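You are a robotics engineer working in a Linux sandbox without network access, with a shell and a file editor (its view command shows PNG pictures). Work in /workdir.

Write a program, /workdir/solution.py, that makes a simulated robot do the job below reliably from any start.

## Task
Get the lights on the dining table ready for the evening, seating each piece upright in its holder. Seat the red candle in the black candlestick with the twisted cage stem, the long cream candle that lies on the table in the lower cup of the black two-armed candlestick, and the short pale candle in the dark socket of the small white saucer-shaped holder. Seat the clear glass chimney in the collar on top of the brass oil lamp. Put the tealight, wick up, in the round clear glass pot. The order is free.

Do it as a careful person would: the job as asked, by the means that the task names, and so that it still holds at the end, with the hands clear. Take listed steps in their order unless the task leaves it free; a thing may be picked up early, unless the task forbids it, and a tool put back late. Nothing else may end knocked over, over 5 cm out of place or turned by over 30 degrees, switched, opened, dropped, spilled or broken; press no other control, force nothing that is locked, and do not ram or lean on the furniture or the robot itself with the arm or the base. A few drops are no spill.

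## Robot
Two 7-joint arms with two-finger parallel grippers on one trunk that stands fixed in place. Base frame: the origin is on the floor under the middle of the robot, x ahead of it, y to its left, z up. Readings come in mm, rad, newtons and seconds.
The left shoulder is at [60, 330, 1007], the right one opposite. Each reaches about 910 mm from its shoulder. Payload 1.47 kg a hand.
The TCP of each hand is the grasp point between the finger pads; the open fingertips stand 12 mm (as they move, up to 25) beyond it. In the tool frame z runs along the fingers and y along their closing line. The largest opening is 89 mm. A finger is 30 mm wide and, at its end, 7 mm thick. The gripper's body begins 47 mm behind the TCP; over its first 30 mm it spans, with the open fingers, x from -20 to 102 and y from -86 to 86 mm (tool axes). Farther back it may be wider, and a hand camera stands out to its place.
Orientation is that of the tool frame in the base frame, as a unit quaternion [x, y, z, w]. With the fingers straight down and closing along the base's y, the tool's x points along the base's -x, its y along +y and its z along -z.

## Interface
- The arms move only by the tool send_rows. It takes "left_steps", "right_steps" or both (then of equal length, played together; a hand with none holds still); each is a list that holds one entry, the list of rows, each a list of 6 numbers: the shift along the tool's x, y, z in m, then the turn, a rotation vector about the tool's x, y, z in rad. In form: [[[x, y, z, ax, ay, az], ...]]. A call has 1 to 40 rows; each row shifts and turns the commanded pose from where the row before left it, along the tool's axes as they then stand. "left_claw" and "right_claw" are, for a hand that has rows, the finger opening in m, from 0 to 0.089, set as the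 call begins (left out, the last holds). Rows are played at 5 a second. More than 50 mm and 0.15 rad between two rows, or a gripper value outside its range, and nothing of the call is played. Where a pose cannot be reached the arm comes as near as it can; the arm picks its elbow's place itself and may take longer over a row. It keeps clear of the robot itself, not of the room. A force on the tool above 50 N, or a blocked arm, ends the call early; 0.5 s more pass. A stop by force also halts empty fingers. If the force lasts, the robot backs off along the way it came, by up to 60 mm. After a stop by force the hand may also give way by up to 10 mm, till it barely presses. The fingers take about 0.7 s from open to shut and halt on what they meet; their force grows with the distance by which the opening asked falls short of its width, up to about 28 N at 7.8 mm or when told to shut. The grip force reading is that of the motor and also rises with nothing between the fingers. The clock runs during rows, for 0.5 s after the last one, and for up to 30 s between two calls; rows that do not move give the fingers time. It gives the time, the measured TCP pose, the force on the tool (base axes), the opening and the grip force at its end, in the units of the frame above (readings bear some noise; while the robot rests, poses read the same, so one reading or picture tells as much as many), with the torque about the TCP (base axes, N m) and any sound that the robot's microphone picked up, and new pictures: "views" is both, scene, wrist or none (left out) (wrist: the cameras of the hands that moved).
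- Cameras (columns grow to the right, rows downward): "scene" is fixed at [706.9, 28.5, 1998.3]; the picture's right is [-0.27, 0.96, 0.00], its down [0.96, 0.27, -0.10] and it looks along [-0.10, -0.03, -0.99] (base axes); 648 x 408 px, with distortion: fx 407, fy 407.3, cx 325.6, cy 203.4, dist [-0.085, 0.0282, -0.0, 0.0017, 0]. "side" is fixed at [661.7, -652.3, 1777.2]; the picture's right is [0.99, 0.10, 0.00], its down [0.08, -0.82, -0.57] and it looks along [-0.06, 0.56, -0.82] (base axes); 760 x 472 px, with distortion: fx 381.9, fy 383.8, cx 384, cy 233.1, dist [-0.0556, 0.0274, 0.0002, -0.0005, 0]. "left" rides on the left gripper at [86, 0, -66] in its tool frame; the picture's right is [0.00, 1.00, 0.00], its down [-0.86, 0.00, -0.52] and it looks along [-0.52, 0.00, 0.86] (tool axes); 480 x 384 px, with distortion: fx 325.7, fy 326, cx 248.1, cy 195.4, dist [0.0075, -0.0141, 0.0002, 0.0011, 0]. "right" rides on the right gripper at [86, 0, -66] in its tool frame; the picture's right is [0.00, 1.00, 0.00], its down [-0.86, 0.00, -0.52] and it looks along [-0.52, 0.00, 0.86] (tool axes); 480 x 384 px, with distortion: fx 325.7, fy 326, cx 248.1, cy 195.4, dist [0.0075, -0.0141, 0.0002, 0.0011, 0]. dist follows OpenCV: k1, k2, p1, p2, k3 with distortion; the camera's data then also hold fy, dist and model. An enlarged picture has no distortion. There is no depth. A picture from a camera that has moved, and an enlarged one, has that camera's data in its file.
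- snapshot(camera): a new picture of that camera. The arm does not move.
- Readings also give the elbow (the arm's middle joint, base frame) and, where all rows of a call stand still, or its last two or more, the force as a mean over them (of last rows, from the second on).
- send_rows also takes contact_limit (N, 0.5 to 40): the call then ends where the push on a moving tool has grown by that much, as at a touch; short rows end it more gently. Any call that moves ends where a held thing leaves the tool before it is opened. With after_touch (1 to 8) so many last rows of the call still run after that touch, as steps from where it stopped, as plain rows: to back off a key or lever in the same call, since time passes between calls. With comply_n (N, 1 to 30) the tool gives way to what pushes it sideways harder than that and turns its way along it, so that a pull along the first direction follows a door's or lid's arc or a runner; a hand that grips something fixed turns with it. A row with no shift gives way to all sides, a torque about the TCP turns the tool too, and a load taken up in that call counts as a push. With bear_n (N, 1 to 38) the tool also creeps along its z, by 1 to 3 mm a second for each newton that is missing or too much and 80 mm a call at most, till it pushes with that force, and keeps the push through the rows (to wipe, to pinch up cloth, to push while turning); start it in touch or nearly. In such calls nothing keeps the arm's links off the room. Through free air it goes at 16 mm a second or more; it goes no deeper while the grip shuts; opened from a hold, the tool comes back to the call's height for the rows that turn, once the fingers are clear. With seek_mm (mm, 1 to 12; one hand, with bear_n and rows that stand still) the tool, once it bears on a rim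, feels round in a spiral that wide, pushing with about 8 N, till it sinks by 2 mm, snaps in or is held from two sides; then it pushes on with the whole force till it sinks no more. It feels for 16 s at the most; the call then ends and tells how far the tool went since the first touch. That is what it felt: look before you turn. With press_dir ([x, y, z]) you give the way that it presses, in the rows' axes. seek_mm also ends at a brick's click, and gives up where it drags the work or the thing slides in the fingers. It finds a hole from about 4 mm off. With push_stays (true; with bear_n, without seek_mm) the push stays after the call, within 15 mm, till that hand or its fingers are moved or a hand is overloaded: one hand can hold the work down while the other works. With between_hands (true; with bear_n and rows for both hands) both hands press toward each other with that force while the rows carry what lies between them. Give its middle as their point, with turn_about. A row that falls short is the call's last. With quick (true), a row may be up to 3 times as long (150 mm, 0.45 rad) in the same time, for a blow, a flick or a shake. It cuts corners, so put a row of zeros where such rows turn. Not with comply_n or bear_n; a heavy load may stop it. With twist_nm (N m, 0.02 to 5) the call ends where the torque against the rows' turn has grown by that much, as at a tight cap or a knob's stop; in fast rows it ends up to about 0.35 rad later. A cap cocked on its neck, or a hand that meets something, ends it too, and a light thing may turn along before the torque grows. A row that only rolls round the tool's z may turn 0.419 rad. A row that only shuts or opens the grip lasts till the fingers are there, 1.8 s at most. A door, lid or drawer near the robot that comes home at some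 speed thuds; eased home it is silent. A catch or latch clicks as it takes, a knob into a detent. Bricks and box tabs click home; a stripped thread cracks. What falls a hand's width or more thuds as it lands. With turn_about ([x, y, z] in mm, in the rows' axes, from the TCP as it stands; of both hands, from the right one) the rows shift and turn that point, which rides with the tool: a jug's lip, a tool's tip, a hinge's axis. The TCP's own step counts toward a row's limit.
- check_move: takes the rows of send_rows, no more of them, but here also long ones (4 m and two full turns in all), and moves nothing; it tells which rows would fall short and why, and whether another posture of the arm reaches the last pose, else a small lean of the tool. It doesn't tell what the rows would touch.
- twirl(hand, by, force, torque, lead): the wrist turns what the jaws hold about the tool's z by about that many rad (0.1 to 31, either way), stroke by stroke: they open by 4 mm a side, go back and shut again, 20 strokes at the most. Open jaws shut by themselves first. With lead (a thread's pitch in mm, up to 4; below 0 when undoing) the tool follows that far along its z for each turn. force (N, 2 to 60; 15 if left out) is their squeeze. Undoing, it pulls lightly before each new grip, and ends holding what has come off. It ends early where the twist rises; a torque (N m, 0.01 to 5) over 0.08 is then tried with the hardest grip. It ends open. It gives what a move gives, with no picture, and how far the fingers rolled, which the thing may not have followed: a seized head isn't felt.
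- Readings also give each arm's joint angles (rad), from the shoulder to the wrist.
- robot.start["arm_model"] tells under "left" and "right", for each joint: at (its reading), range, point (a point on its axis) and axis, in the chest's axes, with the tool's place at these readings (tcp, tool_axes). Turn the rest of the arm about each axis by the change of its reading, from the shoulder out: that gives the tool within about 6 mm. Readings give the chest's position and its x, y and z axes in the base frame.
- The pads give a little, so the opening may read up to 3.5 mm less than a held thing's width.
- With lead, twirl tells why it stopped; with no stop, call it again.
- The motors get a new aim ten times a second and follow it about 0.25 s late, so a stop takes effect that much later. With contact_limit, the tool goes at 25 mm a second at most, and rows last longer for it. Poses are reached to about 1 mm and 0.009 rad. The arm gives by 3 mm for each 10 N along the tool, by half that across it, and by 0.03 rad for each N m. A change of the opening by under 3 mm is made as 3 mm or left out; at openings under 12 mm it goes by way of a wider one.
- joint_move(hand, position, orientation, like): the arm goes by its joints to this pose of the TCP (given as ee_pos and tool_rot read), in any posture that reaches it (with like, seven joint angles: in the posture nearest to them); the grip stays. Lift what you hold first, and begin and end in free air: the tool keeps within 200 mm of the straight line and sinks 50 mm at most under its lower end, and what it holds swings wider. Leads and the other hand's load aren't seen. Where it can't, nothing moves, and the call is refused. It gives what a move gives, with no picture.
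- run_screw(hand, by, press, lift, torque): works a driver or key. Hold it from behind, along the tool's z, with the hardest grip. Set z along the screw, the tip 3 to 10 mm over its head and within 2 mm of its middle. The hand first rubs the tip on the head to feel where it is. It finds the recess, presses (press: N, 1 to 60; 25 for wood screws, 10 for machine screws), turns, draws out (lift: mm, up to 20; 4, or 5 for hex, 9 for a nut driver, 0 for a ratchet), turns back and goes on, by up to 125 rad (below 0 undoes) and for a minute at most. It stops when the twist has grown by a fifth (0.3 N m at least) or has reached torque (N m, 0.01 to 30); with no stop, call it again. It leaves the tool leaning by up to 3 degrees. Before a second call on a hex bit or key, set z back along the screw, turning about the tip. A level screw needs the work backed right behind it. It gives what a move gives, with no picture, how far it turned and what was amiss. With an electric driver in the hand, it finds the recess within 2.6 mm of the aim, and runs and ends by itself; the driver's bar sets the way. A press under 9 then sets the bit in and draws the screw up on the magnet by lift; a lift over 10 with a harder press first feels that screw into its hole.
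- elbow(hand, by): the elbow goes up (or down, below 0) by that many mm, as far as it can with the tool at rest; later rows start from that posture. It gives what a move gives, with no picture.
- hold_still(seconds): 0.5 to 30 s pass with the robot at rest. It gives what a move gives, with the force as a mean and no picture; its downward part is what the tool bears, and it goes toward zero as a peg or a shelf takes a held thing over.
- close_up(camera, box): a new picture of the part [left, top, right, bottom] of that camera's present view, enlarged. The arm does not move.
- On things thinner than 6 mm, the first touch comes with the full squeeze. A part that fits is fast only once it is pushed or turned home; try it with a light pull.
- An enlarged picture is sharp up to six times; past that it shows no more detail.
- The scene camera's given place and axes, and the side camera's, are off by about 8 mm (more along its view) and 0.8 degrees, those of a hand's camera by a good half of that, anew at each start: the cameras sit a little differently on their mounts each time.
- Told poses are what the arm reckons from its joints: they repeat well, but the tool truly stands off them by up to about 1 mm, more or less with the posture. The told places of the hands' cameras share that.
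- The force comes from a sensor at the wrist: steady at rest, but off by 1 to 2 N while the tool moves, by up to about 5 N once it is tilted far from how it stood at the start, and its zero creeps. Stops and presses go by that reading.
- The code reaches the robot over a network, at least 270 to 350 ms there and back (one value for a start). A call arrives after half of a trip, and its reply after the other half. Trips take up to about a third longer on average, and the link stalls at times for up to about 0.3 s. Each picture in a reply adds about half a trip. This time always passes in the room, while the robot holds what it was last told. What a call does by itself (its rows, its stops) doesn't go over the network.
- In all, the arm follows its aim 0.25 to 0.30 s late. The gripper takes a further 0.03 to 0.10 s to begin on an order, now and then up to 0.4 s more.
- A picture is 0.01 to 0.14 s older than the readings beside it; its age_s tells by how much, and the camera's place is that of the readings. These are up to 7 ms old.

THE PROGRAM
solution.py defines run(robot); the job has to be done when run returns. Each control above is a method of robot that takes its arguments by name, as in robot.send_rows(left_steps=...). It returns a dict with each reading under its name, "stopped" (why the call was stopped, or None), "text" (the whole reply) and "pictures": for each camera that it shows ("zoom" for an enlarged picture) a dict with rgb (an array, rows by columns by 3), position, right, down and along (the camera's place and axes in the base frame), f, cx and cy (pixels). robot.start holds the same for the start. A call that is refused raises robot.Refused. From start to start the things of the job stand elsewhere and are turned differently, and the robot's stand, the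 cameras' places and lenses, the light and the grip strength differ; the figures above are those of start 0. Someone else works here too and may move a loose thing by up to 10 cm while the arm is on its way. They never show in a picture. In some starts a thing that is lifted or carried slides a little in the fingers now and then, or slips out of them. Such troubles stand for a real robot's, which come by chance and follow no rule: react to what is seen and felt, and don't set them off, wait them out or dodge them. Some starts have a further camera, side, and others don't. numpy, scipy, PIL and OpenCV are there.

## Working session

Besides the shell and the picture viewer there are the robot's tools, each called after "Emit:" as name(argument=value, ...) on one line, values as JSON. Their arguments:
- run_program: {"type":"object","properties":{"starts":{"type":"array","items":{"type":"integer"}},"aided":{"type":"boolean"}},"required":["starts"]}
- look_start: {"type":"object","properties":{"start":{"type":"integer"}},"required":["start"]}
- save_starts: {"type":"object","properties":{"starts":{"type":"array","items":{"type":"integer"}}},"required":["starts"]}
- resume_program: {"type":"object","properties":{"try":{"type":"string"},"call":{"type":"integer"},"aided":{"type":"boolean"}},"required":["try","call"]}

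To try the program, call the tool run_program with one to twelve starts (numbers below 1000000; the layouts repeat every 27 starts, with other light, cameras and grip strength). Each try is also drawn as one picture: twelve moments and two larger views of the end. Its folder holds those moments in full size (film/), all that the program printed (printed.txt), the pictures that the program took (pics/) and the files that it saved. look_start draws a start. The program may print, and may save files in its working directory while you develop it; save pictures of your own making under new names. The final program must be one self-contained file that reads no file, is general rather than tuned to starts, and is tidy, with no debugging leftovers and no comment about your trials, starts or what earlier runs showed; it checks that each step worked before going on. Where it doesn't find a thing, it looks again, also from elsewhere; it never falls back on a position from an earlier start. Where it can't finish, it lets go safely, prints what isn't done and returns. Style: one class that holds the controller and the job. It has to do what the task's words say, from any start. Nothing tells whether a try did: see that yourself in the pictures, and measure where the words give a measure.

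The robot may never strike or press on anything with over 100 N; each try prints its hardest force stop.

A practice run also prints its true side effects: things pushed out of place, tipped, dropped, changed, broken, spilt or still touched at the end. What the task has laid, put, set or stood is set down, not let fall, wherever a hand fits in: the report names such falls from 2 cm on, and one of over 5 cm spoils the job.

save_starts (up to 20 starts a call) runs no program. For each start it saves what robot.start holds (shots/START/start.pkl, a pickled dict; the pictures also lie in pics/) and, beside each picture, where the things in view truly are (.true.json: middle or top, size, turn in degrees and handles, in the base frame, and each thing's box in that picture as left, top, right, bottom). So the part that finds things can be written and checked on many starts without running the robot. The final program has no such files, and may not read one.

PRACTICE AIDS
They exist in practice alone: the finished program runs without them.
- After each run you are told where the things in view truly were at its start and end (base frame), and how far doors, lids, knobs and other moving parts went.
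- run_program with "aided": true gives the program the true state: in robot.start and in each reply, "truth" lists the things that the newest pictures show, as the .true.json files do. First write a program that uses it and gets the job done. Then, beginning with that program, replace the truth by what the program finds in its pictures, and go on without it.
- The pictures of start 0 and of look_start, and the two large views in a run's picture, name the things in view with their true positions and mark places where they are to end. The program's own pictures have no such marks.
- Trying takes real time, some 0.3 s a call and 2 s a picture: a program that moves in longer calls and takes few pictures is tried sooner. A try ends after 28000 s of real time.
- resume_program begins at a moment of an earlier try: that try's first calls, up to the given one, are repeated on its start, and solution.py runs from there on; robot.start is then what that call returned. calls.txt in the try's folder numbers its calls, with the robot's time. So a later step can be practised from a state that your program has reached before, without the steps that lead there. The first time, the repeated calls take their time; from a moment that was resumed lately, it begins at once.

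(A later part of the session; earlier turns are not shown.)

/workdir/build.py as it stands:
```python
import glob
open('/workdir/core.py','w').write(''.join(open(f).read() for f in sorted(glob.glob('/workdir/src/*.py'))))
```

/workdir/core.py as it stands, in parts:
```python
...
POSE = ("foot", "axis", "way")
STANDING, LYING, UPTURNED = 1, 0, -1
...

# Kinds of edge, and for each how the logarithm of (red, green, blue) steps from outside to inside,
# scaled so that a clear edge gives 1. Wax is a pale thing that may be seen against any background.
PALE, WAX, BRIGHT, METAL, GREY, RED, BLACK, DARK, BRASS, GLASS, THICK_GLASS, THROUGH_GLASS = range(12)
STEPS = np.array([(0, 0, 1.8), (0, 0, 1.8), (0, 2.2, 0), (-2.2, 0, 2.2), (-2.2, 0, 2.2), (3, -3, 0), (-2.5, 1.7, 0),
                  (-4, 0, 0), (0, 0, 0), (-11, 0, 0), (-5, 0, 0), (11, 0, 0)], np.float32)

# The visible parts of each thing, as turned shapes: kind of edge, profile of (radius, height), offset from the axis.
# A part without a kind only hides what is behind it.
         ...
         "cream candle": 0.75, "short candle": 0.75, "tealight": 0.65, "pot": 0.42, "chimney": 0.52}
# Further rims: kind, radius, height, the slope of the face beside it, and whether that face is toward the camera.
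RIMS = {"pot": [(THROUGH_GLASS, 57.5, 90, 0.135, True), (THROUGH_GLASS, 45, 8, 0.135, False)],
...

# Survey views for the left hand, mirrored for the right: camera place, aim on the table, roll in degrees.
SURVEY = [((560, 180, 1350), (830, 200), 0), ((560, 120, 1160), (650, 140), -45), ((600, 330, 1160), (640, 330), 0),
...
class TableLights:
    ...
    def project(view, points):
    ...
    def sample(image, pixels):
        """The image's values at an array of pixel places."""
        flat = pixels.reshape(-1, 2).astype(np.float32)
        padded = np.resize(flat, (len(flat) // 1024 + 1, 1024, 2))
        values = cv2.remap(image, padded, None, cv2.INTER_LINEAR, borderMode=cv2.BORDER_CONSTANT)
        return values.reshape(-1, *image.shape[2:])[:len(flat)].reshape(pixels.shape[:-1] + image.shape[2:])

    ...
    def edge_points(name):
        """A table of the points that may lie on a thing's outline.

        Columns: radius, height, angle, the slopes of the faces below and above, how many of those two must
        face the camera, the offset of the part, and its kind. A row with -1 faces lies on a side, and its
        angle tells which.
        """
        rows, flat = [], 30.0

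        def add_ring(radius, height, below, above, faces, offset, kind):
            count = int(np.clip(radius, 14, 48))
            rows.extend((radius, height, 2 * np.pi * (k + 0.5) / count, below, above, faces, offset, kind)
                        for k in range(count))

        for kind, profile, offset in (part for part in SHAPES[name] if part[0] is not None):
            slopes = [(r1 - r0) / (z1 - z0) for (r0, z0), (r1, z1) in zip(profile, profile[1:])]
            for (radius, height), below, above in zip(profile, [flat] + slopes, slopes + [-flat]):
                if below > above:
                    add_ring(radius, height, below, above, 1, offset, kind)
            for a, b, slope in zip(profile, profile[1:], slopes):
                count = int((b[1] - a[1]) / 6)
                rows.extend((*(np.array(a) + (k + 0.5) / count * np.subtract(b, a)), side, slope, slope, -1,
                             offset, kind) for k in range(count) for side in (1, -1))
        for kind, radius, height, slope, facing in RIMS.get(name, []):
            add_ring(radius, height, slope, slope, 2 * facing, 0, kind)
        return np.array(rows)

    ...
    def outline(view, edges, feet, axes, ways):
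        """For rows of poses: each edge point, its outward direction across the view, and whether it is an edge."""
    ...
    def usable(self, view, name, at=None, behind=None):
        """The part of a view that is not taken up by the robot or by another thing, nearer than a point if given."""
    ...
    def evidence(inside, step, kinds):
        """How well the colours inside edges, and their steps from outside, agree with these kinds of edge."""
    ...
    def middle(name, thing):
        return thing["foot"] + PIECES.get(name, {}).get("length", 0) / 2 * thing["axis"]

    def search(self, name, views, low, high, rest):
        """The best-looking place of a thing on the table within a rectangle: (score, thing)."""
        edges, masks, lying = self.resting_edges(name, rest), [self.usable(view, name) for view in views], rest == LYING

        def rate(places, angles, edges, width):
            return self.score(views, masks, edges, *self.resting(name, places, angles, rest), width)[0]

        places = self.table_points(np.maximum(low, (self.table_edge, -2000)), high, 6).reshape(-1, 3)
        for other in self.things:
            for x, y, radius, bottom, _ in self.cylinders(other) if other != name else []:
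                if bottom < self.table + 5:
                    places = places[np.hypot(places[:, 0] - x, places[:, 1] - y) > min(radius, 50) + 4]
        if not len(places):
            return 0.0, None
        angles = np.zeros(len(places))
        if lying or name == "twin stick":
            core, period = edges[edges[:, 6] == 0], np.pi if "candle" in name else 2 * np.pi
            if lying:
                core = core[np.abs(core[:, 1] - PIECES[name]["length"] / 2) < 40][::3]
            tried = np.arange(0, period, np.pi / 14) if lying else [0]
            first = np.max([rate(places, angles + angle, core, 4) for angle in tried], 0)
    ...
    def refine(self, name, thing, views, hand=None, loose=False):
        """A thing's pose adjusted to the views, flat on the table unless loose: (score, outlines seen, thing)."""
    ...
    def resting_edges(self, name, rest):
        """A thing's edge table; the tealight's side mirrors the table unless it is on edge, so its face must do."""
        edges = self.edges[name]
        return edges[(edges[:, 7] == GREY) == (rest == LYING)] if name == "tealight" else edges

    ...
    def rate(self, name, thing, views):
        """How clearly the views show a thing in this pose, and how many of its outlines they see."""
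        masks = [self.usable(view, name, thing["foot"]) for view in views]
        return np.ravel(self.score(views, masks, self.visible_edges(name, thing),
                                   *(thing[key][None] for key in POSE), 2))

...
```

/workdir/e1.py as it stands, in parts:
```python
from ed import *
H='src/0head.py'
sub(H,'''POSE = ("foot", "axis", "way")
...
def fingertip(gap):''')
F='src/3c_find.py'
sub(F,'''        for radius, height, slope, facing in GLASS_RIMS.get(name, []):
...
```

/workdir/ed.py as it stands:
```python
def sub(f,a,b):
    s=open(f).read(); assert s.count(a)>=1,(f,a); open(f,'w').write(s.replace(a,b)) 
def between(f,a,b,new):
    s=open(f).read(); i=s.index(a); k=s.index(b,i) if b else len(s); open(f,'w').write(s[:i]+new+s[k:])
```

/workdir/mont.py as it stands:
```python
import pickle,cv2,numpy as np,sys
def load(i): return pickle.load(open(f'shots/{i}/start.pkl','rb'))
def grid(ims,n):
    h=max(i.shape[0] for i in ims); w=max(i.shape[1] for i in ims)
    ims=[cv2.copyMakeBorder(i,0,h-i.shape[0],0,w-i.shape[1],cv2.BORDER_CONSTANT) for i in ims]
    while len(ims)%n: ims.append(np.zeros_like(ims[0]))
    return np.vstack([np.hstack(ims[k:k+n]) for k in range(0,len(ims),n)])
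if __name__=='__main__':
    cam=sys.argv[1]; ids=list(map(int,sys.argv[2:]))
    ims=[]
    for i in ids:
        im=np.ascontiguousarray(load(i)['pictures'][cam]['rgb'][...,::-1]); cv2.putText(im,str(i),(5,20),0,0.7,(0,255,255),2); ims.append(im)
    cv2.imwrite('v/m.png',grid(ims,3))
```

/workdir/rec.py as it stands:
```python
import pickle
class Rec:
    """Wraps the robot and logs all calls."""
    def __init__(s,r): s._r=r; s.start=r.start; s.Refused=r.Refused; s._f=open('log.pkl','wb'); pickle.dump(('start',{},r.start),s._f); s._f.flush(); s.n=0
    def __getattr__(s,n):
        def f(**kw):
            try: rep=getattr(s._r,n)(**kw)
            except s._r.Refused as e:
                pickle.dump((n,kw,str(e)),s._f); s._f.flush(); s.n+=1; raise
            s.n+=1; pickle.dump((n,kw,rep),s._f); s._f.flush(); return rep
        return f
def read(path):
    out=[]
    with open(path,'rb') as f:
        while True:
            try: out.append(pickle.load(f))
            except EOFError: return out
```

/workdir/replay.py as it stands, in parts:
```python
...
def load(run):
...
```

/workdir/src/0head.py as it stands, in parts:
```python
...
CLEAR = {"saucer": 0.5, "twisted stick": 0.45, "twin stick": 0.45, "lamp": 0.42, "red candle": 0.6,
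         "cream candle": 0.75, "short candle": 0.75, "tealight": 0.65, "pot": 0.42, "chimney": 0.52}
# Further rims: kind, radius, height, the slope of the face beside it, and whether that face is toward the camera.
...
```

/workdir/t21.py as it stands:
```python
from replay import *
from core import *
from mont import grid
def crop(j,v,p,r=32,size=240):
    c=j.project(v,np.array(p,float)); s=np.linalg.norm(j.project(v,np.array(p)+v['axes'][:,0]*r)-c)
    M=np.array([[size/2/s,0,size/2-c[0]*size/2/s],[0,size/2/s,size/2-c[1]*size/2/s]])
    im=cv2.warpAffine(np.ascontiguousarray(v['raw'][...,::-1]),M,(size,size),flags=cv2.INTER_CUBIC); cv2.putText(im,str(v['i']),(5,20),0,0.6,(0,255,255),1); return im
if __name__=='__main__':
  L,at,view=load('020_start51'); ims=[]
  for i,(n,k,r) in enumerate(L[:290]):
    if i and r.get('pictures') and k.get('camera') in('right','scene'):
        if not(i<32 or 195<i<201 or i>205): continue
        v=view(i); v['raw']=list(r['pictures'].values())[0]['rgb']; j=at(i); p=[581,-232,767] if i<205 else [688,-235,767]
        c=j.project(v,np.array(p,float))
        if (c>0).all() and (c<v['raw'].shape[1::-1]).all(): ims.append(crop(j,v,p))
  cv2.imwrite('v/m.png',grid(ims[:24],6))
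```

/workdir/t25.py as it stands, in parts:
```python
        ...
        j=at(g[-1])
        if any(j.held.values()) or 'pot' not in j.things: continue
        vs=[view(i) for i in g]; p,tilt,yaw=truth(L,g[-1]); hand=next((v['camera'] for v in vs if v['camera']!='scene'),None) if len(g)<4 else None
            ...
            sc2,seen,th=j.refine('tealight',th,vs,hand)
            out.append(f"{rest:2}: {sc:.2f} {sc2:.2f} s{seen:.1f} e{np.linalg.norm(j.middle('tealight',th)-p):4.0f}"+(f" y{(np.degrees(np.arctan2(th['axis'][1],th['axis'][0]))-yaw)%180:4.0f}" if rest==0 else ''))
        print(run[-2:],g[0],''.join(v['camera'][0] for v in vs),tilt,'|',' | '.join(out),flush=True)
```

```bash
cd /workdir; for s in 56 57 59; do echo "== $s"; grep -v "direct\|relay (" runs/022_start$s/dev.txt | cut -c1-170; done
```

```text
== 56
[30 51s] looked 759.0 516.0 missing set()
[32 51s] take tealight right 33.0 6 8.0 [ 0.09  0.67 -0.07  2.53 -0.12 -1.06  0.04]
[44 106s]  took True 36.0
[44 106s] lay down right
[48 116s]   stopped send_rows stopped in row 15 (right hand): the force on the tool changed by as much as
[49 118s]  release at [ 580.17 -340.92  780.59] [-0. -1.  0.] (array([ 581., -340.,  780.]), 87, -164.0)
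[51 122s]  released [ 581.   -340.    777.49] (array([ 581., -339.,  778.]), 90, 180.0)
[54 125s] take tealight right 25.0 7.5 180.0 [-0.22  0.49  0.05  1.95  0.55  0.86  1.  ]
[65 146s]  took True 36.0
[65 146s] lay down right
[68 154s]   stopped send_rows stopped in row 9 (right hand): the force on the tool changed by as much as 
[69 156s]  release at [ 580.03 -260.49  778.72] [ 0. -0.  1.] (array([ 580., -260.,  775.]), 176, 161.0)
[70 157s]   TRUTH moved tealight [ 580. -260.  775.] [ 579. -259.  767.] 180 161.0
[71 160s]  released [ 581.   -260.    766.49] (array([ 579., -259.,  767.]), 180, 161.0)
[71 160s] ---- flipped (array([ 579., -259.,  767.]), 180, 161.0)
[101 212s] looked 759.0 516.0 missing set()
[103 212s] take tealight right 33.0 6 -48.0 [ 0.5   0.47 -0.04  2.19 -1.49  0.93  2.56]
[108 225s]  relocate tealight False [0.97 1.44] (array([-1. ,  0.6, -0.5]), 180)
[110 229s]  relocate tealight False [0.99 1.  ] (array([-1.4,  0.3, -0.5]), 180)
[114 238s]  took True 36.0
[114 238s] lay down right
[117 248s]   stopped send_rows stopped in row 16 (right hand): the force on the tool changed by as much as
[118 250s]  release at [ 579.97 -300.59  778.19] [ 0.  1. -0.] (array([ 581., -301.,  779.]), 90, 180.0)
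[120 254s]  released [ 581.   -300.    777.49] (array([ 582., -301.,  779.]), 90, -180.0)
[123 257s] take tealight right 25.0 7.5 180.0 [ 0.24  0.5  -0.03  1.93 -0.54  0.89 -0.97]
[128 268s]  relocate tealight False [0.95 1.  ] (array([-0.9, -2.1, -1.5]), 90)
[130 273s]  relocate tealight False [0.99 1.  ] (array([-1.3, -3.2, -1.5]), 90)
[134 281s]  took True 36.0
[134 281s] lay down right
[137 290s]   stopped send_rows stopped in row 9 (right hand): the force on the tool changed by as much as 
[138 291s]  release at [ 579.84 -300.62  778.57] [-0.  0.  1.] (array([ 581., -300.,  782.]), 0, 179.0)
[139 293s]   TRUTH moved tealight [ 581. -300.  782.] [ 592. -298.  767.] 0 166.0
[140 296s]  released [ 581.   -300.    766.49] (array([ 592., -298.,  767.]), 0, 166.0)
[144 301s] take tealight right 68.0 5 30.0 [ 0.07  0.36  0.01  2.25  0.72  0.24 -1.13]
[149 308s]  relocate tealight False [0.99 1.53] (array([-0.9, -0.7, -0.5]), 0)
[150 312s]   TRUTH moved tealight [ 592. -298.  767.] [ 591. -318.  767.] 0 166.0
[151 312s]   TRUTH moved tealight [ 591. -318.  767.] [ 590. -360.  767.] 0 166.0
[152 312s]   TRUTH moved tealight [ 590. -360.  767.] [ 590. -379.  767.] 0 166.0
[153 312s] !! tealight the tealight is no longer where it was
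[182 362s] looked 759.0 516.0 missing set()
[184 362s] take tealight right 68.0 5 -60.0 [-0.1   0.4   0.08  2.13 -0.75  0.53  1.66]
[189 372s]  relocate tealight False [1. 1.] (array([-1.3, -2. , -0.5]), 0)
[191 376s]  relocate tealight False [1. 1.] (array([-0.7, -2.1, -0.5]), 0)
[195 385s]  took True 36.5
[200 389s]  relocate pot False [0.79 1.16] (array([-1.1,  0.3, -1. ]), 0)
[202 396s]  relocate pot False [0.65 0.52] (array([-1.5,  1. , -1. ]), 0)
[204 405s]   stopped send_rows stopped in row 30 (right hand): the force on the tool changed by as much as
[204 405s]  lower 20.6 [0.2, -0.4, 1.8]
[205 406s]  release at [ 809.13 -356.7   797.22] [-0.   -0.01  1.  ] (array([ 809., -355.,  799.]), 1, -151.0)
[206 408s]   TRUTH moved tealight [ 809. -355.  799.] [ 809. -355.  775.] 0 -150.0
[207 411s]  released [ 799.51 -352.95  774.49] (array([ 809., -355.,  775.]), 0, -150.0)
[210 411s]  in_holder tealight True 0.93 1.5 [ 9.23 -2.53 -0.45] [-0.05  0.02] (array([ 809., -355.,  775.]), 0, -150.0)
== 57
[30 51s] looked 758.9 566.0 missing set()
[32 51s] take tealight right 33.0 6 48.0 [-0.22  1.16  0.13  1.04  1.2   0.75 -1.89]
[43 104s]  took True 35.9
[43 104s] lay down right
[47 114s]   stopped send_rows stopped in row 16 (right hand): the force on the tool changed by as much as
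[48 115s]  release at [ 632.51 -380.32  779.4 ] [-0.71 -0.71  0.  ] (array([ 632., -380.,  779.]), 90, 136.0)
[50 119s]  released [ 631.  -380.   777.4] (array([ 631., -379.,  779.]), 90, 135.0)
[53 122s] take tealight right 25.0 7.5 180.0 [-0.05  0.48 -0.12  2.01  0.86  0.54  1.48]
[64 143s]  took True 35.9
[64 143s] lay down right
[67 151s]   stopped send_rows stopped in row 9 (right hand): the force on the tool changed by as much as 
[68 152s]  release at [ 632.52 -379.6   779.68] [-0. -0.  1.] (array([ 630., -379.,  774.]), 178, 161.0)
[69 154s]   TRUTH moved tealight [ 630. -379.  774.] [ 632. -380.  767.] 180 161.0
[70 157s]  released [ 631.  -380.   766.4] (array([ 632., -380.,  767.]), 180, 161.0)
[70 157s] ---- flipped (array([ 632., -380.,  767.]), 180, 161.0)
[100 206s] looked 758.9 566.0 missing set()
[102 206s] take tealight right 33.0 6 -8.0 [-0.09  0.7   0.06  2.42  0.12 -0.97 -0.05]
[108 219s]  relocate tealight False [0.86 2.  ] (array([ 0.9,  0.9, -0.6]), 180)
[110 223s]  relocate tealight False [0.95 1.  ] (array([ 1.1,  0.7, -0.6]), 180)
[114 231s]  took True 35.9
[114 231s] lay down right
[117 241s]   stopped send_rows stopped in row 16 (right hand): the force on the tool changed by as much as
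[118 242s]  release at [ 632.44 -340.52  778.48] [-0.  1. -0.] (array([ 631., -341.,  779.]), 90, 1.0)
[120 247s]  released [ 631.  -340.   777.4] (array([ 631., -342.,  778.]), 90, 0.0)
[123 250s] take tealight right 25.0 7.5 180.0 [ 0.2   0.62 -0.08  1.75 -0.5   0.91 -1.1 ]
[128 259s]  relocate tealight False [0.85 1.  ] (array([ 2.5, -0.7, -0.6]), 90)
[130 264s]  relocate tealight False [0.99 1.  ] (array([ 1.1, -2. , -0.6]), 90)
[134 273s]  took True 35.5
[134 273s] lay down right
[137 281s]   stopped send_rows stopped in row 9 (right hand): the force on the tool changed by as much as 
[138 282s]  release at [ 631.74 -340.34  778.36] [-0. -0.  1.] (array([ 631., -341.,  780.]), 1, 161.0)
[139 284s]   TRUTH moved tealight [ 631. -341.  780.] [ 629. -339.  767.] 0 161.0
[140 287s]  released [ 631.  -340.   766.4] (array([ 629., -339.,  767.]), 0, 161.0)
[144 292s] take tealight right 60.0 5 -60.0 [ 0.02  0.5   0.09  1.98 -0.94  0.65  1.91]
[149 299s]  relocate tealight False [0.95 1.  ] (array([ 0.9, -0.8, -0.6]), 0)
[151 303s]  relocate tealight False [1. 1.] (array([ 1.8, -1.6, -0.6]), 0)
[155 312s]  took True 36.3
[156 313s]   stopped joint_move stopped (right hand): the held thing left the tool; the commanded pose is n
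[156 313s] !! tealight the tealight slipped out of the fingers
[237 484s] looked 758.9 566.0 missing set()
[239 484s] take tealight right 25.0 7.5 180.0 [-0.04  0.48  0.02  2.1  -0.71  0.18 -2.21]
[244 516s]  relocate tealight False [0.58 2.18] (array([ 1.4, -0.2, -1.6]), 90)
[248 521s]  relocate tealight False [0.34 1.55] (array([ 1.8,  0.1, -1.6]), 90)
[248 521s]  relocate tealight False [-0.02  1.  ] (array([ 1.8,  0.1, -1.6]), 90)
[252 532s]  took True 35.9
[252 532s] lay down right
[255 542s]   stopped send_rows stopped in row 9 (right hand): the force on the tool changed by as much as 
[256 543s]  release at [ 632.47 -299.81  778.35] [-0.  0.  1.] (array([ 631., -301.,  780.]), 179, -136.0)
[258 548s]  released [ 631.  -300.   766.4] (array([ 631., -301.,  780.]), 179, -136.0)
[262 553s] take tealight right 33.0 6 0.0 [ 0.    0.7   0.1   2.42  0.13 -0.98 -0.08]
[268 563s]  relocate tealight False [0.82 3.  ] (array([  3.7,  -0. , -13.6]), 179)
[270 568s]  relocate tealight False [0.86 1.  ] (array([  3.9,  -0.3, -13.6]), 179)
[273 574s]   TRUTH moved tealight [ 631. -301.  780.] [ 634. -303.  768.] 180 -135.0
[274 576s]  took True 36.3
[274 576s] lay down right
[277 586s]   stopped send_rows stopped in row 15 (right hand): the force on the tool changed by as much as
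[278 587s]  release at [ 632.57 -299.37  779.71] [-0.  1. -0.] (array([ 631., -301.,  780.]), 90, -180.0)
[279 589s]   TRUTH moved tealight [ 631. -301.  780.] [ 635. -302.  778.] 90 -180.0
[280 592s]  released [ 631.  -300.   777.4] (array([ 635., -302.,  778.]), 90, -180.0)
== 59
[30 50s] looked 758.8 516.0 missing set()
[32 50s] take tealight right 33.0 6 0.0 [-0.    0.79 -0.02  2.14 -0.03 -0.78  0.03]
[44 102s]  took True 36.4
[44 102s] lay down right
[47 112s]   stopped send_rows stopped in row 16 (right hand): the force on the tool changed by as much as
[48 113s]  release at [ 579.61 -340.14  778.11] [-0.01 -1.   -0.  ] (array([ 581., -339.,  779.]), 90, 179.0)
[50 118s]  released [ 581.   -340.    777.33] (array([ 584., -339.,  778.]), 90, 180.0)
[53 121s] take tealight right 25.0 7.5 180.0 [-0.22  0.49  0.05  1.95  0.55  0.86  1.  ]
[64 142s]  took True 36.0
[64 142s] lay down right
[67 151s]   stopped send_rows stopped in row 9 (right hand): the force on the tool changed by as much as 
[68 152s]  release at [ 580.59 -260.66  779.6 ] [ 0. -0.  1.] (array([ 581., -260.,  776.]), 173, -109.0)
[69 154s]   TRUTH moved tealight [ 581. -260.  776.] [ 584. -260.  767.] 180 -107.0
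[70 157s]  released [ 581.   -260.    766.33] (array([ 584., -260.,  767.]), 180, -107.0)
[70 157s] ---- flipped (array([ 584., -260.,  767.]), 180, -107.0)
[100 205s] looked 758.8 516.0 missing set()
[102 205s] take tealight right 33.0 6 -48.0 [ 0.5   0.48 -0.05  2.17 -1.49  0.92  2.55]
[107 217s]  relocate tealight False [0.89 1.39] (array([-0.5, -0.3, -0.7]), 180)
[109 222s]  relocate tealight False [0.98 1.  ] (array([-0.5, -0.4, -0.7]), 180)
[113 230s]  took True 36.0
[113 230s] lay down right
[116 240s]   stopped send_rows stopped in row 16 (right hand): the force on the tool changed by as much as
[117 241s]  release at [ 580.14 -299.81  780.25] [ 0.  1. -0.] (array([ 581., -301.,  780.]), 90, -180.0)
[119 246s]  released [ 581.   -300.    777.33] (array([ 579., -301.,  779.]), 90, -180.0)
[122 249s] take tealight right 25.0 7.5 180.0 [ 0.24  0.5  -0.02  1.93 -0.54  0.89 -0.97]
[127 260s]  relocate tealight False [0.86 1.05] (array([-0.5, -2.3, -1.7]), 90)
[129 264s]  relocate tealight False [1. 1.] (array([-1.7, -4.2, -1.7]), 90)
[133 273s]  took True 36.0
[133 273s] lay down right
[136 282s]   stopped send_rows stopped in row 9 (right hand): the force on the tool changed by as much as 
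[137 283s]  release at [ 580.11 -299.9   779.98] [ 0. -0.  1.] (array([ 581., -300.,  783.]), 0, 84.0)
[138 285s]   TRUTH moved tealight [ 581. -300.  783.] [ 582. -301.  767.] 0 89.0
[139 288s]  released [ 581.   -300.    766.33] (array([ 582., -301.,  767.]), 0, 89.0)
[143 293s] take tealight right 60.0 5 75.0 [ 0.02  0.43 -0.13  2.07  0.89  0.77 -2.11]
[148 300s]  relocate tealight False [0.98 2.  ] (array([-0.2,  1.5, -0.7]), 0)
[149 305s]   TRUTH moved tealight [ 582. -301.  767.] [ 584. -334.  767.] 0 93.0
[150 305s]   TRUTH moved tealight [ 584. -334.  767.] [ 587. -380.  768.] 0 95.0
[150 305s]  relocate tealight True [0.68 0.36] (array([-0.5,  2. ,  9.3]), 0)
[150 305s]  took False 54.4
[151 309s]   TRUTH moved tealight [ 587. -380.  768.] [ 587. -390.  767.] 0 95.0
[153 309s] take tealight right 60.0 5 -75.0 [-0.05  0.44  0.1   2.06 -0.9   0.73  2.06]
[158 318s]  relocate tealight False [0.96 1.41] (array([-0.7, -1.4, -0.7]), 0)
[160 323s]  relocate tealight False [1. 1.] (array([ 0.1, -1.5, -0.7]), 0)
[164 332s]  took True 27.5
[165 333s]   stopped joint_move stopped (right hand): the held thing left the tool; the commanded pose is n
[165 333s] !! tealight the tealight slipped out of the fingers
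[194 379s] looked 758.8 516.0 missing set()
[196 379s] take tealight right 60.0 5 -75.0 [-0.05  0.46  0.09  2.03 -0.89  0.73  2.04]
[201 387s]  relocate tealight False [0.98 1.35] (array([ 0.5, -1.9, -0.7]), 0)
[203 392s]  relocate tealight False [1. 1.] (array([-0.9, -2.1, -0.7]), 0)
[207 401s]  took True 36.0
[207 401s] lay down right
[209 408s]   stopped send_rows stopped in row 17 (right hand): the force on the tool changed by as much as
[210 409s]  release at [ 620.68 -299.63  767.23] [-0. -0.  1.] (array([ 620., -299.,  769.]), 0, 141.0)
[212 413s]  released [ 621.   -300.    766.33] (array([ 620., -299.,  767.]), 0, 140.0)
```

```bash
cd /workdir && cat > t24.py <<'EOF'
from t21 import *
ims=[]
for run,rng in (('022_start57',(157,250)),):
  L,at,view=load(run); n0=len(ims); j=at(239); p=j.middle('tealight',j.things['tealight']); print(j.things['tealight'],p,j.things['pot'])
  for i,(n,k,r) in enumerate(L):
    if i and isinstance(r,dict) and r.get('pictures') and rng[0]<=i<=rng[1]:
        v=view(i); v['raw']=list(r['pictures'].values())[0]['rgb']; j=at(i)
        c=j.project(v,np.array(p,float))
        if (c>0).all() and (c<v['raw'].shape[1::-1]).all(): ims.append(crop(j,v,p,70,220))
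cv2.imwrite('v/m.png',grid(ims[:6]+ims[-18:],6))
EOF
python3 t24.py
```

```text
{'foot': array([ 659.51, -321.16,  777.4 ]), 'axis': array([-0.96,  0.27,  0.  ]), 'way': array([-0.96,  0.27,  0.  ])} [ 652.29 -319.13  777.4 ] {'foot': array([ 861.38, -208.88,  758.9 ]), 'axis': array([0., 0., 1.]), 'way': array([1., 0., 0.])}
```

View /workdir/v/m.png

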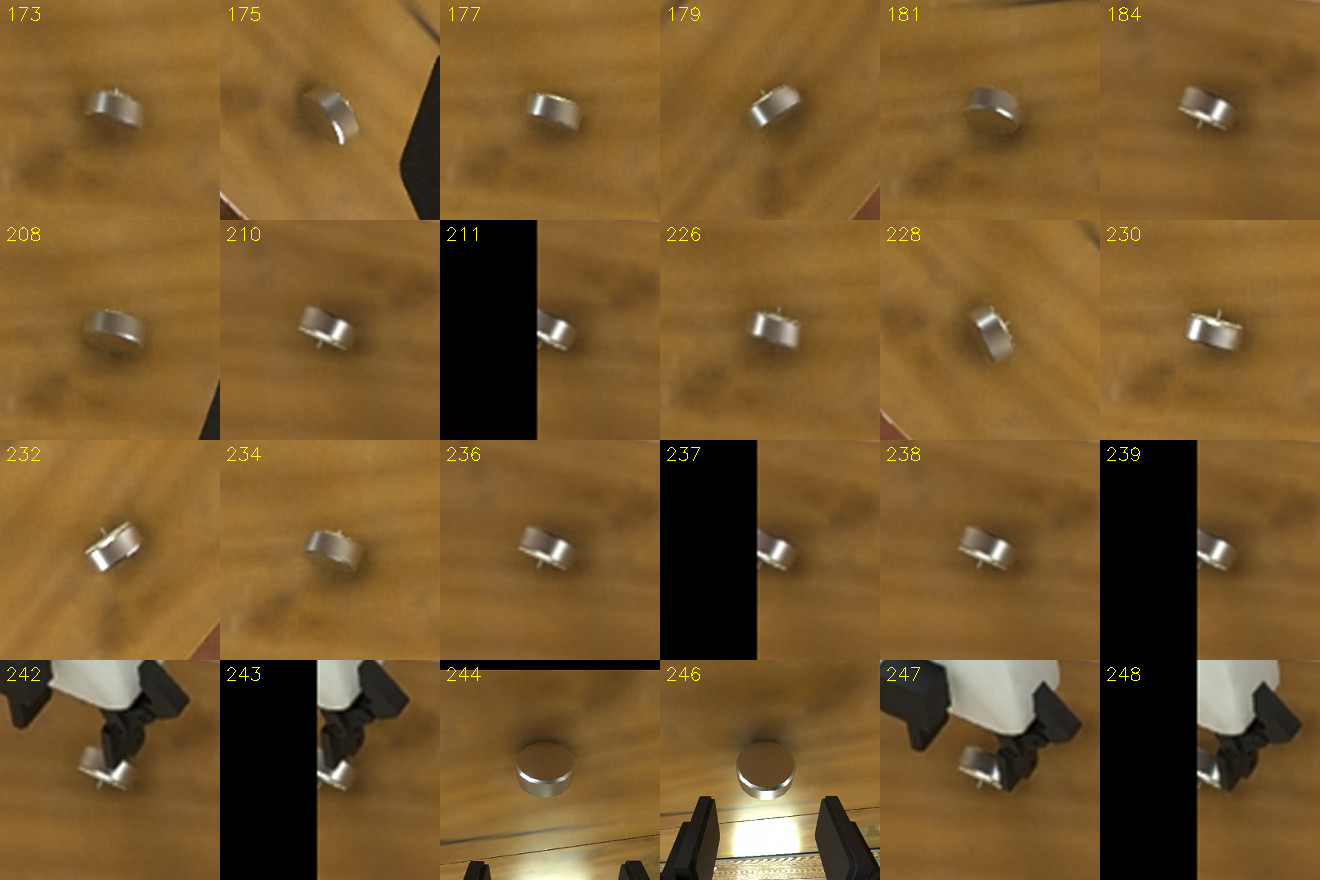

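```bash
cd /workdir && python3 - <<'EOF'
from ed import *
between('src/0head.py','# Kinds of edge, and for each','# The visible parts','''# Kinds of edge, and for each how the logarithm of (red, green, blue) steps from outside to inside,
# scaled so that a clear edge gives 1. Wax is a pale thing that may be seen against any background.
PALE, WAX, BRIGHT, METAL, GREY, MIRROR, RED, BLACK, DARK, BRASS, GLASS, THICK_GLASS, THROUGH_GLASS = range(13)
STEPS = np.array([(0, 0, 1.8), (0, 0, 1.8), (0, 2.2, 0), (-2.2, 0, 2.2), (-2.2, 0, 2.2), (2.2, 0, -2.2), (3, -3, 0),
                  (-2.5, 1.7, 0), (-4, 0, 0), (0, 0, 0), (-11, 0, 0), (-5, 0, 0), (11, 0, 0)], np.float32)

''')
between('src/0head.py','# Further rims','# Survey views','''# Further rims: kind, radius, height, the slopes of the faces below and above, and how many of them face the camera.
RIMS = {"pot": [(THROUGH_GLASS, 57.5, 90, 0.135, 0.135, 2), (THROUGH_GLASS, 45, 8, 0.135, 0.135, 0)],
        "chimney": [(THROUGH_GLASS, 17, 170, 0, 0, 2), (THROUGH_GLASS, 25.5, 0, 0, 0, 0)],
        "tealight": [(BRIGHT, 17, 15, -4, -4, 2), (METAL, 18, 0, 4, 4, 2), (MIRROR, 18, 0, 4, 0, 2)]}

''')
sub('src/3c_find.py','def add_ring(radius, height, below, above, faces, offset, kind):','def add_ring(kind, radius, height, below, above, faces, offset=0):')
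sub('src/3c_find.py','add_ring(radius, height, below, above, 1, offset, kind)','add_ring(kind, radius, height, below, above, 1, offset)')
sub('src/3c_find.py','''        for kind, radius, height, slope, facing in RIMS.get(name, []):
            add_ring(radius, height, slope, slope, 2 * facing, 0, kind)''','''        for rim in RIMS.get(name, []):
            add_ring(*rim)''')
sub('src/3c_find.py','''        """A thing's edge table; the tealight's side mirrors the table unless it is on edge, so its face must do."""
        edges = self.edges[name]
        return edges[(edges[:, 7] == GREY) == (rest == LYING)] if name == "tealight" else edges''','''        """A thing's edge table. The tealight's upright faces mirror the table, so its edges depend on how it rests."""
        edges = self.edges[name]
        return edges[np.isin(edges[:, 7], (GREY, MIRROR)) == (rest == LYING)] if name == "tealight" else edges''')
sub('t25.py','''%180:4.0f}" if rest==0 else \'\'))''','''%180:4.0f} {th['axis'][:2]}" if rest==0 else \'\'))''')
sub('t25.py',"        if any(j.held.values()) or 'pot' not in j.things: continue","        if any(j.held.values()) or 'pot' not in j.things or (len(g)==1 and L[g[0]][1]['camera']=='left'): continue")
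EOF
python3 build.py
cat > t26.py <<'EOF'
from replay import *
from core import *
np.set_printoptions(precision=2,suppress=True,linewidth=200)
for run,rngs in (('022_start57',[(158,185),(186,211),(212,237)]),('021_start56',[(164,191),(192,217)]),('021_start54',[(134,161),(162,188)])):
    L,at,view=load(run)
    for a,b in rngs:
        j=at(b); vs=[view(i) for i in range(a,b+1) if L[i][2].get('pictures')]; j.things.pop('tealight',None)
        out=[]
        for rest in (1,-1,0):
            sc,th=j.search('tealight',vs,(j.table_edge,-600),(j.table_edge+500,560),rest)
            sc2,seen,th=j.refine('tealight',th,vs); out.append(f"{sc:.2f} {sc2:.2f}")
        fl=dict(foot=th['foot']+15*th['axis'],axis=-th['axis'],way=-th['way'])
        print(run,a,len(vs),out,j.middle('tealight',th),th['axis'],'flipped',round(j.refine('tealight',fl,vs)[0],2))
EOF
timeout 500 python3 t26.py
```

```text
022_start57 158 12 ['0.38 0.36', '0.49 0.43', '0.65 0.60'] [704.09 283.47 777.4 ] [0.66 0.75 0.  ] flipped 0.53
022_start57 186 12 ['0.33 0.34', '0.52 0.49', '0.65 0.61'] [705.93 291.15 777.4 ] [-0.44 -0.9   0.  ] flipped 0.51
022_start57 212 12 ['0.33 0.32', '0.49 0.41', '0.66 0.63'] [707.89 289.78 777.4 ] [0.19 0.98 0.  ] flipped 0.45
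021_start56 164 11 ['0.36 0.35', '0.49 0.47', '0.75 0.75'] [ 580.09 -299.83  777.58] [-0.05  1.    0.  ] flipped 0.55
021_start56 192 12 ['0.49 0.44', '0.49 0.49', '0.62 0.64'] [ 582.4  -300.    777.58] [-0.07 -1.    0.  ] flipped 0.61
021_start54 134 11 ['0.44 0.45', '0.56 0.55', '0.68 0.68'] [ 583.55 -340.8   775.95] [-0.04  1.    0.  ] flipped 0.58
021_start54 162 13 ['0.66 0.69', '0.62 0.61', '0.91 0.98'] [ 582.93 -341.6   775.95] [-0.04  1.    0.  ] flipped 0.69
```

```bash
cd /workdir && cat > t27.py <<'EOF'
from replay import *
from core import *
np.set_printoptions(precision=2,suppress=True,linewidth=200)
for run,(a,b),mid,ax in (('022_start57',(158,185),[651,-319,777.4],[0.96,-0.27,0]),('021_start56',(192,217),[580,-300,777.6],[0,1,0]),('021_start54',(134,161),[583,-341.5,776],[0,1,0])):
    L,at,view=load(run); j=at(b); vs=[view(i) for i in range(a,b+1) if L[i][2].get('pictures')]; j.things.pop('tealight',None)
    for sg in (1,-1):
        axis=sg*np.array(ax,float); th=dict(foot=np.array(mid)-7.5*axis,axis=axis,way=axis)
        sc,seen,t2=j.refine('tealight',th,vs); print(run,axis,'refined',round(sc,2),j.middle('tealight',t2))
        E=j.resting_edges('tealight',0)
        for nm,sel in (('wax ring',(E[:,1]==15)),('bottom sil',(E[:,1]==0)&(E[:,7]==GREY)),('mirror',E[:,7]==MIRROR),('sides',E[:,5]<0)):
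            o=[]
            for v in vs:
                m=j.usable(v,'tealight'); p,ac,val=j.outline(v,E[sel],*(t2[k][None] for k in POSE)); i_,o_=(j.project(v,p+s*2*ac) for s in (-1,1))
                seen=val&(j.sample(m,i_)+j.sample(m,o_)>1.99)
                if j.rate('tealight',t2,[v])[1]<.3: continue
                ins,out=j.sample(v['log'],i_),j.sample(v['log'],o_); e=j.evidence(ins,ins-out,E[sel][:,7]).clip(-1,1)
                o.append(f"{e[seen].mean() if seen.any() else 0:5.2f}/{seen.sum():<2}")
            print(f"   {nm:10}",' '.join(o))
EOF
timeout 500 python3 t27.py
```

```text
022_start57 [ 0.96 -0.27  0.  ] refined 0.54 [ 651.29 -320.65  777.4 ]
   wax ring    0.85/8   0.65/8   0.88/8   0.93/8   0.90/8   0.76/10  0.76/5 
   bottom sil  0.15/10  0.27/10  0.55/10  0.52/10  0.01/10  0.78/8   0.72/6 
   mirror      0.69/8   0.12/8   0.77/8   0.79/8   0.62/8  -0.78/8  -0.72/6 
   sides       0.75/4   0.62/4   0.85/4   0.83/4   0.59/4   0.66/4   0.38/2 
022_start57 [-0.96  0.27 -0.  ] refined 0.47 [ 650.94 -320.85  777.4 ]
   wax ring    0.15/10  0.25/10  0.49/10  0.46/10  0.00/10  0.79/8   0.72/6 
   bottom sil  0.84/8   0.70/8   0.89/8   0.94/8   0.90/8   0.75/10  0.76/5 
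   mirror     -0.69/2   0.00/0  -0.97/6  -1.00/6   0.00/0   0.49/8   0.43/4 
   sides       0.74/4   0.65/4   0.85/4   0.85/4   0.57/4   0.68/4   0.41/2 
021_start56 [0. 1. 0.] refined 0.66 [ 581.38 -299.6   777.6 ]
   wax ring    0.86/10  0.84/10  0.94/10  0.91/10
   bottom sil  0.85/8   0.96/8   1.00/8   0.95/8 
   mirror     -1.00/2  -1.00/4  -1.00/6   0.00/0 
   sides       0.67/4   0.84/4   0.97/4   0.85/4 
021_start56 [-0. -1. -0.] refined 0.71 [ 580.94 -299.52  777.6 ]
   wax ring    0.88/8   0.98/8   0.99/8   0.98/8 
   bottom sil  0.91/10  0.87/10  0.96/10  0.95/10
   mirror     -0.02/8   0.13/8   0.49/8  -0.09/8 
   sides       0.71/4   0.90/4   0.94/4   0.90/4 
021_start54 [0. 1. 0.] refined 0.68 [ 583.54 -340.82  776.  ]
   wax ring    0.99/10  0.96/10  0.57/4   0.19/2   0.84/8   0.93/10
   bottom sil  0.95/8   0.95/8   0.92/8   0.67/4   0.78/10  1.00/8 
   mirror      0.00/0   0.00/0  -0.92/8  -0.65/8   0.79/8   0.00/0 
   sides       1.00/4   0.81/4   0.87/4   0.85/4   0.88/4   0.91/4 
021_start54 [-0. -1. -0.] refined 0.58 [ 583.53 -340.68  776.  ]
   wax ring    0.95/8   0.95/8   0.92/8   0.61/4   0.79/10  1.00/8 
   bottom sil  1.00/10  0.96/10  0.58/4   0.15/2   0.86/8   0.94/10
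   mirror     -0.16/8  -0.22/8   0.83/8  -0.69/8  -0.95/6  -0.17/8 
   sides       1.00/4   0.82/4   0.87/4   0.86/4   0.88/4   0.91/4 
```

```bash
cd /workdir && python3 - <<'EOF'
from ed import *
sub('src/0head.py','(MIRROR, 18, 0, 4, 0, 2)','(MIRROR, 18, 0, 99, 0, 2)')
sub('src/3c_find.py','''                if bottom < self.table + 5:
                    places = places[np.hypot(places[:, 0] - x, places[:, 1] - y) > min(radius, 50) + 4]''','''                if bottom < self.table + 5:
                    apart = radius if name == "tealight" else min(radius, 50) + 4
                    places = places[np.hypot(places[:, 0] - x, places[:, 1] - y) > apart]''')
EOF
python3 build.py; timeout 500 python3 t26.py; grep -n "def cylinders" -A22 core.py
```

```text
022_start57 158 12 ['0.38 0.36', '0.42 0.42', '0.64 0.61'] [ 651.22 -320.78  777.4 ] [-0.96  0.29  0.  ] flipped 0.63
022_start57 186 12 ['0.33 0.34', '0.44 0.29', '0.54 0.49'] [ 648.15 -329.22  777.4 ] [-0.9   0.43  0.  ] flipped 0.52
022_start57 212 12 ['0.33 0.32', '0.43 0.34', '0.74 0.69'] [ 652.2  -319.25  777.4 ] [ 0.96 -0.28  0.  ] flipped 0.62
021_start56 164 11 ['0.36 0.35', '0.49 0.47', '0.77 0.78'] [ 580.05 -299.83  777.58] [-0.05  1.    0.  ] flipped 0.67
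021_start56 192 12 ['0.49 0.44', '0.49 0.49', '0.87 0.92'] [ 580.44 -299.59  777.58] [-0.04  1.    0.  ] flipped 0.71
021_start54 134 11 ['0.44 0.45', '0.56 0.55', '0.87 0.88'] [ 583.57 -340.85  775.95] [-0.04  1.    0.  ] flipped 0.71
021_start54 162 13 ['0.66 0.69', '0.62 0.61', '0.91 0.98'] [ 582.93 -341.6   775.95] [-0.04  1.    0.  ] flipped 0.69
234:    def cylinders(self, name):
235-        """Upright cylinders (x, y, radius, bottom, top) that enclose a thing."""
236-        foot, axis = self.things[name]["foot"], self.things[name]["axis"]
237-        if name in HOLDERS:
238-            parts = [(foot, *part) for part in HOLDERS[name]["bulk"]]
239-            if name == "twin stick":
240-                way = self.things[name]["way"]
241-                parts += [(foot + TWIN_FOOT * way, 69, 0, 100), (foot + TWIN_HIGH * way, 18, 25, 425),
242-                          (foot + TWIN_HIGH * way, 44, 425, 455)]
243-        elif axis[2] > 0.999:
244-            parts = [(foot, PIECES[name]["radius"] + 1, 0, PIECES[name]["length"] + 8)]
245-        else:
246-            radius = PIECES[name]["radius"]
247-            parts = [(foot + along * axis, radius + 2, -radius, radius)
248-                     for along in np.linspace(5, PIECES[name]["length"], 12)]
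249-        return [(at[0], at[1], radius, at[2] + bottom, at[2] + top) for at, radius, bottom, top in parts]
250-
251-    def room_boxes(self):
252-        """The table, the robot's trunk, the chairs' backs and the ends of the table, which are kept out of."""
253-        edge, top = self.table_edge, self.table
254-        return np.array([[(edge, -2000, top - 120), (2000, 2000, top)],
255-                         [(-160, -490, 0), (190, 490, 760)],
256-                         [(-170, -50, 0), (-40, 50, 2000)],
```

```bash
cd /workdir && python3 - <<'EOF'
from ed import *
sub('src/0head.py','"tealight": 0.65,','"tealight": 0.6,')
EOF
python3 build.py; sed -n 61,240p src/1kin.py
```

```text
    # ---------------------------------------------------------------- clearance

    def arm_spheres(self, hand, joints, gap, load):
        """Spheres round the arm, the gripper and its load; the first few are the fingertips."""
        tcp, tool, points, hinges = self.forward(hand, joints)
        tip, side, knuckle = fingertip(gap), gap / 2, 46 + 0.35 * gap
        half = [(8, side + 5, tip - 8, 9), (-8, side + 5, tip - 8, 9), (0, side + 6, tip - 24, 16),
                (0, side + 10, tip - 42, 16), (0, knuckle, -38 - 0.33 * gap, 14), (0, 28, -72, 28),
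                (0, 14, -105, 40)]
        local = [(x, s * y, z, r) for x, y, z, r in half for s in (1, -1)]
        local += [(0, 0, -72, 28), (0, 0, -145, 43), (0, 0, -190, 45), (0, 0, -240, 52),
                  (95, 0, -95, 22), (62, 0, -118, 14), (-48, 0, -111, 28)]
        if load is not None:
            piece = PIECES[load["name"]]
            radius = piece["radius"]
            for along in np.linspace(min(radius, piece["length"] / 2), piece["length"] - radius / 2, 9):
                slim = load["name"] == "chimney" and along > 80
                local.append((*(load["foot"] + along * load["axis"]), 21 if slim else radius + 1))
        local = np.array(local)
        centres = [tcp[:, None] + local[:, :3] @ tool.transpose(0, 2, 1)]
        radii = list(local[:, 3])
        shoulder, elbow, wrist = points[:, 1], points[:, 3], points[:, 5]
        forearm = hinges[:, 4] * np.sign(((wrist - elbow) * hinges[:, 4]).sum(1, keepdims=True))
        links = [(wrist + s * 35 * hinges[:, 5], 56) for s in (1, -1)]
        links += [(wrist - back * forearm, 60) for back in (70, 140, 210, 280)]
        links += [(elbow + s * 35 * hinges[:, 3], 66) for s in (1, -1)]
        links += [(shoulder + part * (elbow - shoulder), 70) for part in (0, 0.35, 0.7)]
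        centres.append(np.stack([centre for centre, _ in links], 1))
        return np.concatenate(centres, 1), np.array(radii + [radius for _, radius in links])

    def cylinders(self, name):
        """Upright cylinders (x, y, radius, bottom, top) that enclose a thing."""
        foot, axis = self.things[name]["foot"], self.things[name]["axis"]
        if name in HOLDERS:
            parts = [(foot, *part) for part in HOLDERS[name]["bulk"]]
            if name == "twin stick":
                way = self.things[name]["way"]
                parts += [(foot + TWIN_FOOT * way, 69, 0, 100), (foot + TWIN_HIGH * way, 18, 25, 425),
                          (foot + TWIN_HIGH * way, 44, 425, 455)]
        elif axis[2] > 0.999:
            parts = [(foot, PIECES[name]["radius"] + 1, 0, PIECES[name]["length"] + 8)]
        else:
            radius = PIECES[name]["radius"]
            parts = [(foot + along * axis, radius + 2, -radius, radius)
                     for along in np.linspace(5, PIECES[name]["length"], 12)]
        return [(at[0], at[1], radius, at[2] + bottom, at[2] + top) for at, radius, bottom, top in parts]

    def room_boxes(self):
        """The table, the robot's trunk, the chairs' backs and the ends of the table, which are kept out of."""
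        edge, top = self.table_edge, self.table
        return np.array([[(edge, -2000, top - 120), (2000, 2000, top)],
                         [(-160, -490, 0), (190, 490, 760)],
                         [(-170, -50, 0), (-40, 50, 2000)],
                         [(edge - 180, 440, 0), (edge - 15, 2000, top + 160)],
                         [(edge - 180, -2000, 0), (edge + 15, -540, top + 160)],
                         [(900, -2000, 0), (2000, -600, 2000)],
                         *([] if self.things else UNSEEN)], float)

    def distance_to(self, names, points):
        """How far each point is from the nearest of these things."""
        parts = [part for name in names for part in self.cylinders(name)]
        if not parts:
            return np.full(points.shape[:-1], np.inf)
        x, y, radius, bottom, top = np.array(parts).T
        beside = np.hypot(points[..., :1] - x, points[..., 1:2] - y) - radius
        beyond = np.maximum(bottom - points[..., 2:], points[..., 2:] - top)
        return np.hypot(np.maximum(beside, 0), np.maximum(beyond, 0)).min(-1)

    def standing(self, *but):
        """The names of the things that no hand holds."""
        carried = [load["name"] for load in self.held.values() if load]
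        return [name for name in self.things if name not in (*carried, *but)]

    def clearance(self, hand, joints, gap=None, load="held", skip=None, touch=None):
        """For rows of joint angles, the least distance of arm and load from anything else.

        The thing named by skip does not count; the fingers and the load may meet the one named by touch.
        """
        load = self.held[hand] if isinstance(load, str) else load
        centres, radii = self.arm_spheres(hand, joints, self.gap(hand) if gap is None else gap, load)
        working = np.r_[0:8, 21:len(radii) - 11]
        boxes = self.room_boxes()
        outside = np.maximum(boxes[:, 0] - centres[:, :, None], centres[:, :, None] - boxes[:, 1])
        distance = np.linalg.norm(np.maximum(outside, 0), axis=3)
        if touch:
            distance[:, working, 0] = np.inf
        names = self.standing(skip, touch, load and load["name"])
        distance = np.minimum(distance.min(2), self.distance_to(names, centres))
        if touch in self.things and touch != skip:
            touched = self.distance_to([touch], centres)
            touched[:, working] = np.inf
            distance = np.minimum(distance, touched)
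        other = OTHER[hand]
        theirs, their_radii = self.arm_spheres(other, self.joints(other), self.gap(other), self.held[other])
        between = np.linalg.norm(centres[:, :, None] - theirs[0, 8:], axis=3) - their_radii[8:] - 20
        distance = np.minimum(distance, between.min(2)) - radii
        own = np.linalg.norm(centres[:, :-11, None] - centres[:, None, -8:], axis=3) - radii[-8:] - radii[:-11, None]
        own[:, 15:18, :3] = np.inf
        return np.minimum(distance.min(1), own.min((1, 2)) + 15)

    def postures(self, hand, poses, near=None, **room):
        """For each pose the best joint angles, preferably near the given ones, and their cost."""
        near = self.joints(hand) if near is None else near
        seeds = [near] + [(swing, 0.1, -0.6 * swing, 1.6, 0, 1.0, roll)
                          for swing in (-0.7, 0.7) for roll in (-2.4, 0, 2.4)]
        count = len(seeds)
        place = np.repeat([pose[0] for pose in poses], count, 0)
        axes = np.repeat([pose[1] for pose in poses], count, 0)
        joints, cost = self.inverse(hand, place, axes, np.tile(seeds, (len(poses), 1)))
        free = np.full(len(joints), -np.inf)
        reached = np.isfinite(cost)
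        if reached.any():
            free[reached] = self.clearance(hand, joints[reached], **room)
        cost = np.where(free > 2, cost + np.maximum(25 - free, 0) * 0.08, np.inf)
        cost += 0.25 * np.linalg.norm((joints - near) * JOINT_WEIGHT, axis=1)
        best = cost.reshape(-1, count).argmin(1) + count * np.arange(len(poses))
        return joints[best], cost[best]

    def line_is_free(self, hand, joints, start, end, margin=2.0, **room):
        """Whether the tool can go straight from one pose to another, beginning near these joint angles."""
        parts = np.linspace(0, 1, int(np.linalg.norm(end[0] - start[0]) / 15) + 2)
        twist = Rotation.from_matrix(start[1].T @ end[1]).as_rotvec()
        place = start[0] + parts[:, None] * (end[0] - start[0])
        axes = start[1] @ turned(parts[:, None] * twist)
        path, cost = self.inverse(hand, place, axes, np.tile(joints, (len(parts), 1)), steps=20)
        return bool(np.isfinite(cost).all() and np.abs(np.diff(path, axis=0)).max() < 0.4
                    and self.clearance(hand, path, **room).min() > margin)

    def find_path(self, hand, goal, margin, over_table):
        """Joint-space waypoints to the goal through a small random road map, or None."""
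        start, load = self.joints(hand), self.held[hand]
        ends = np.array([start, goal])
        end_room = self.clearance(hand, ends)

        def allowed(joints):
            away = np.linalg.norm((joints[:, None] - ends) * JOINT_WEIGHT, axis=2)
            good = self.clearance(hand, joints) > np.minimum(margin, (end_room - 3 + 40 * away).min(1))
            if load and over_table:
                tcp, tool = self.forward(hand, np.vstack([ends, joints]))[:2]
                middle = tcp + tool @ (load["foot"] + load["axis"] * PIECES[load["name"]]["length"] / 2)
                rise = (tool @ load["axis"])[:, 2]
                good &= middle[2:, 0] > min(self.table_edge + 40, middle[:2, 0].min() - 8)
                good &= middle[2:, 2] < middle[:2, 2].max() + 70
                good &= rise[2:] > rise[:2].min() - 0.12
            return good

        def passable(a, b):
            joints = np.linspace(a, b, int(np.abs((b - a) * JOINT_WEIGHT).max() / 0.025) + 3)
            tcp = self.forward(hand, joints)[0]
            bow = np.linalg.norm(tcp - np.linspace(tcp[0], tcp[-1], len(tcp)), axis=1).max()
            return bow < 150 and tcp[:, 2].min() > min(tcp[0, 2], tcp[-1, 2]) - 35 and allowed(joints[1:-1]).all()

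        if passable(start, goal):
            return [goal]
        low, high = self.arms[hand]["range"].T
        count = 400
        nodes = start + self.random.uniform(-0.05, 1.05, (count, 1)).clip(0, 1) * (goal - start)
        nodes += self.random.uniform(0, 1, (count, 1)) ** 3 * (REST - nodes) * [1, 1, 1, 1, 0.5, 0.5, 0]
        nodes += self.random.normal(size=(count, 7)) * self.random.uniform(0.03, 0.35, (count, 1))
        nodes = np.clip(nodes, low + 0.15, high - 0.15)
        nodes = np.vstack([ends, nodes[allowed(nodes)][:150]])
        length = np.linalg.norm((nodes[:, None] - nodes) * JOINT_WEIGHT, axis=2)
        length = length + 0.15 * length ** 2 + 0.25
        checked = set()
        for _ in range(500):
            total, before = dijkstra(length, indices=0, return_predecessors=True)
            if not np.isfinite(total[1]):
                break
            route = [1]
            while route[0] != 0:
                route.insert(0, before[route[0]])
            for a, b in zip(route, route[1:]):
                if (a, b) not in checked and not passable(nodes[a], nodes[b]):
                    length[a, b] = length[b, a] = 0
                    break
                checked.add((a, b))
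            else:
                return list(nodes[route[1:]])
        return None
```

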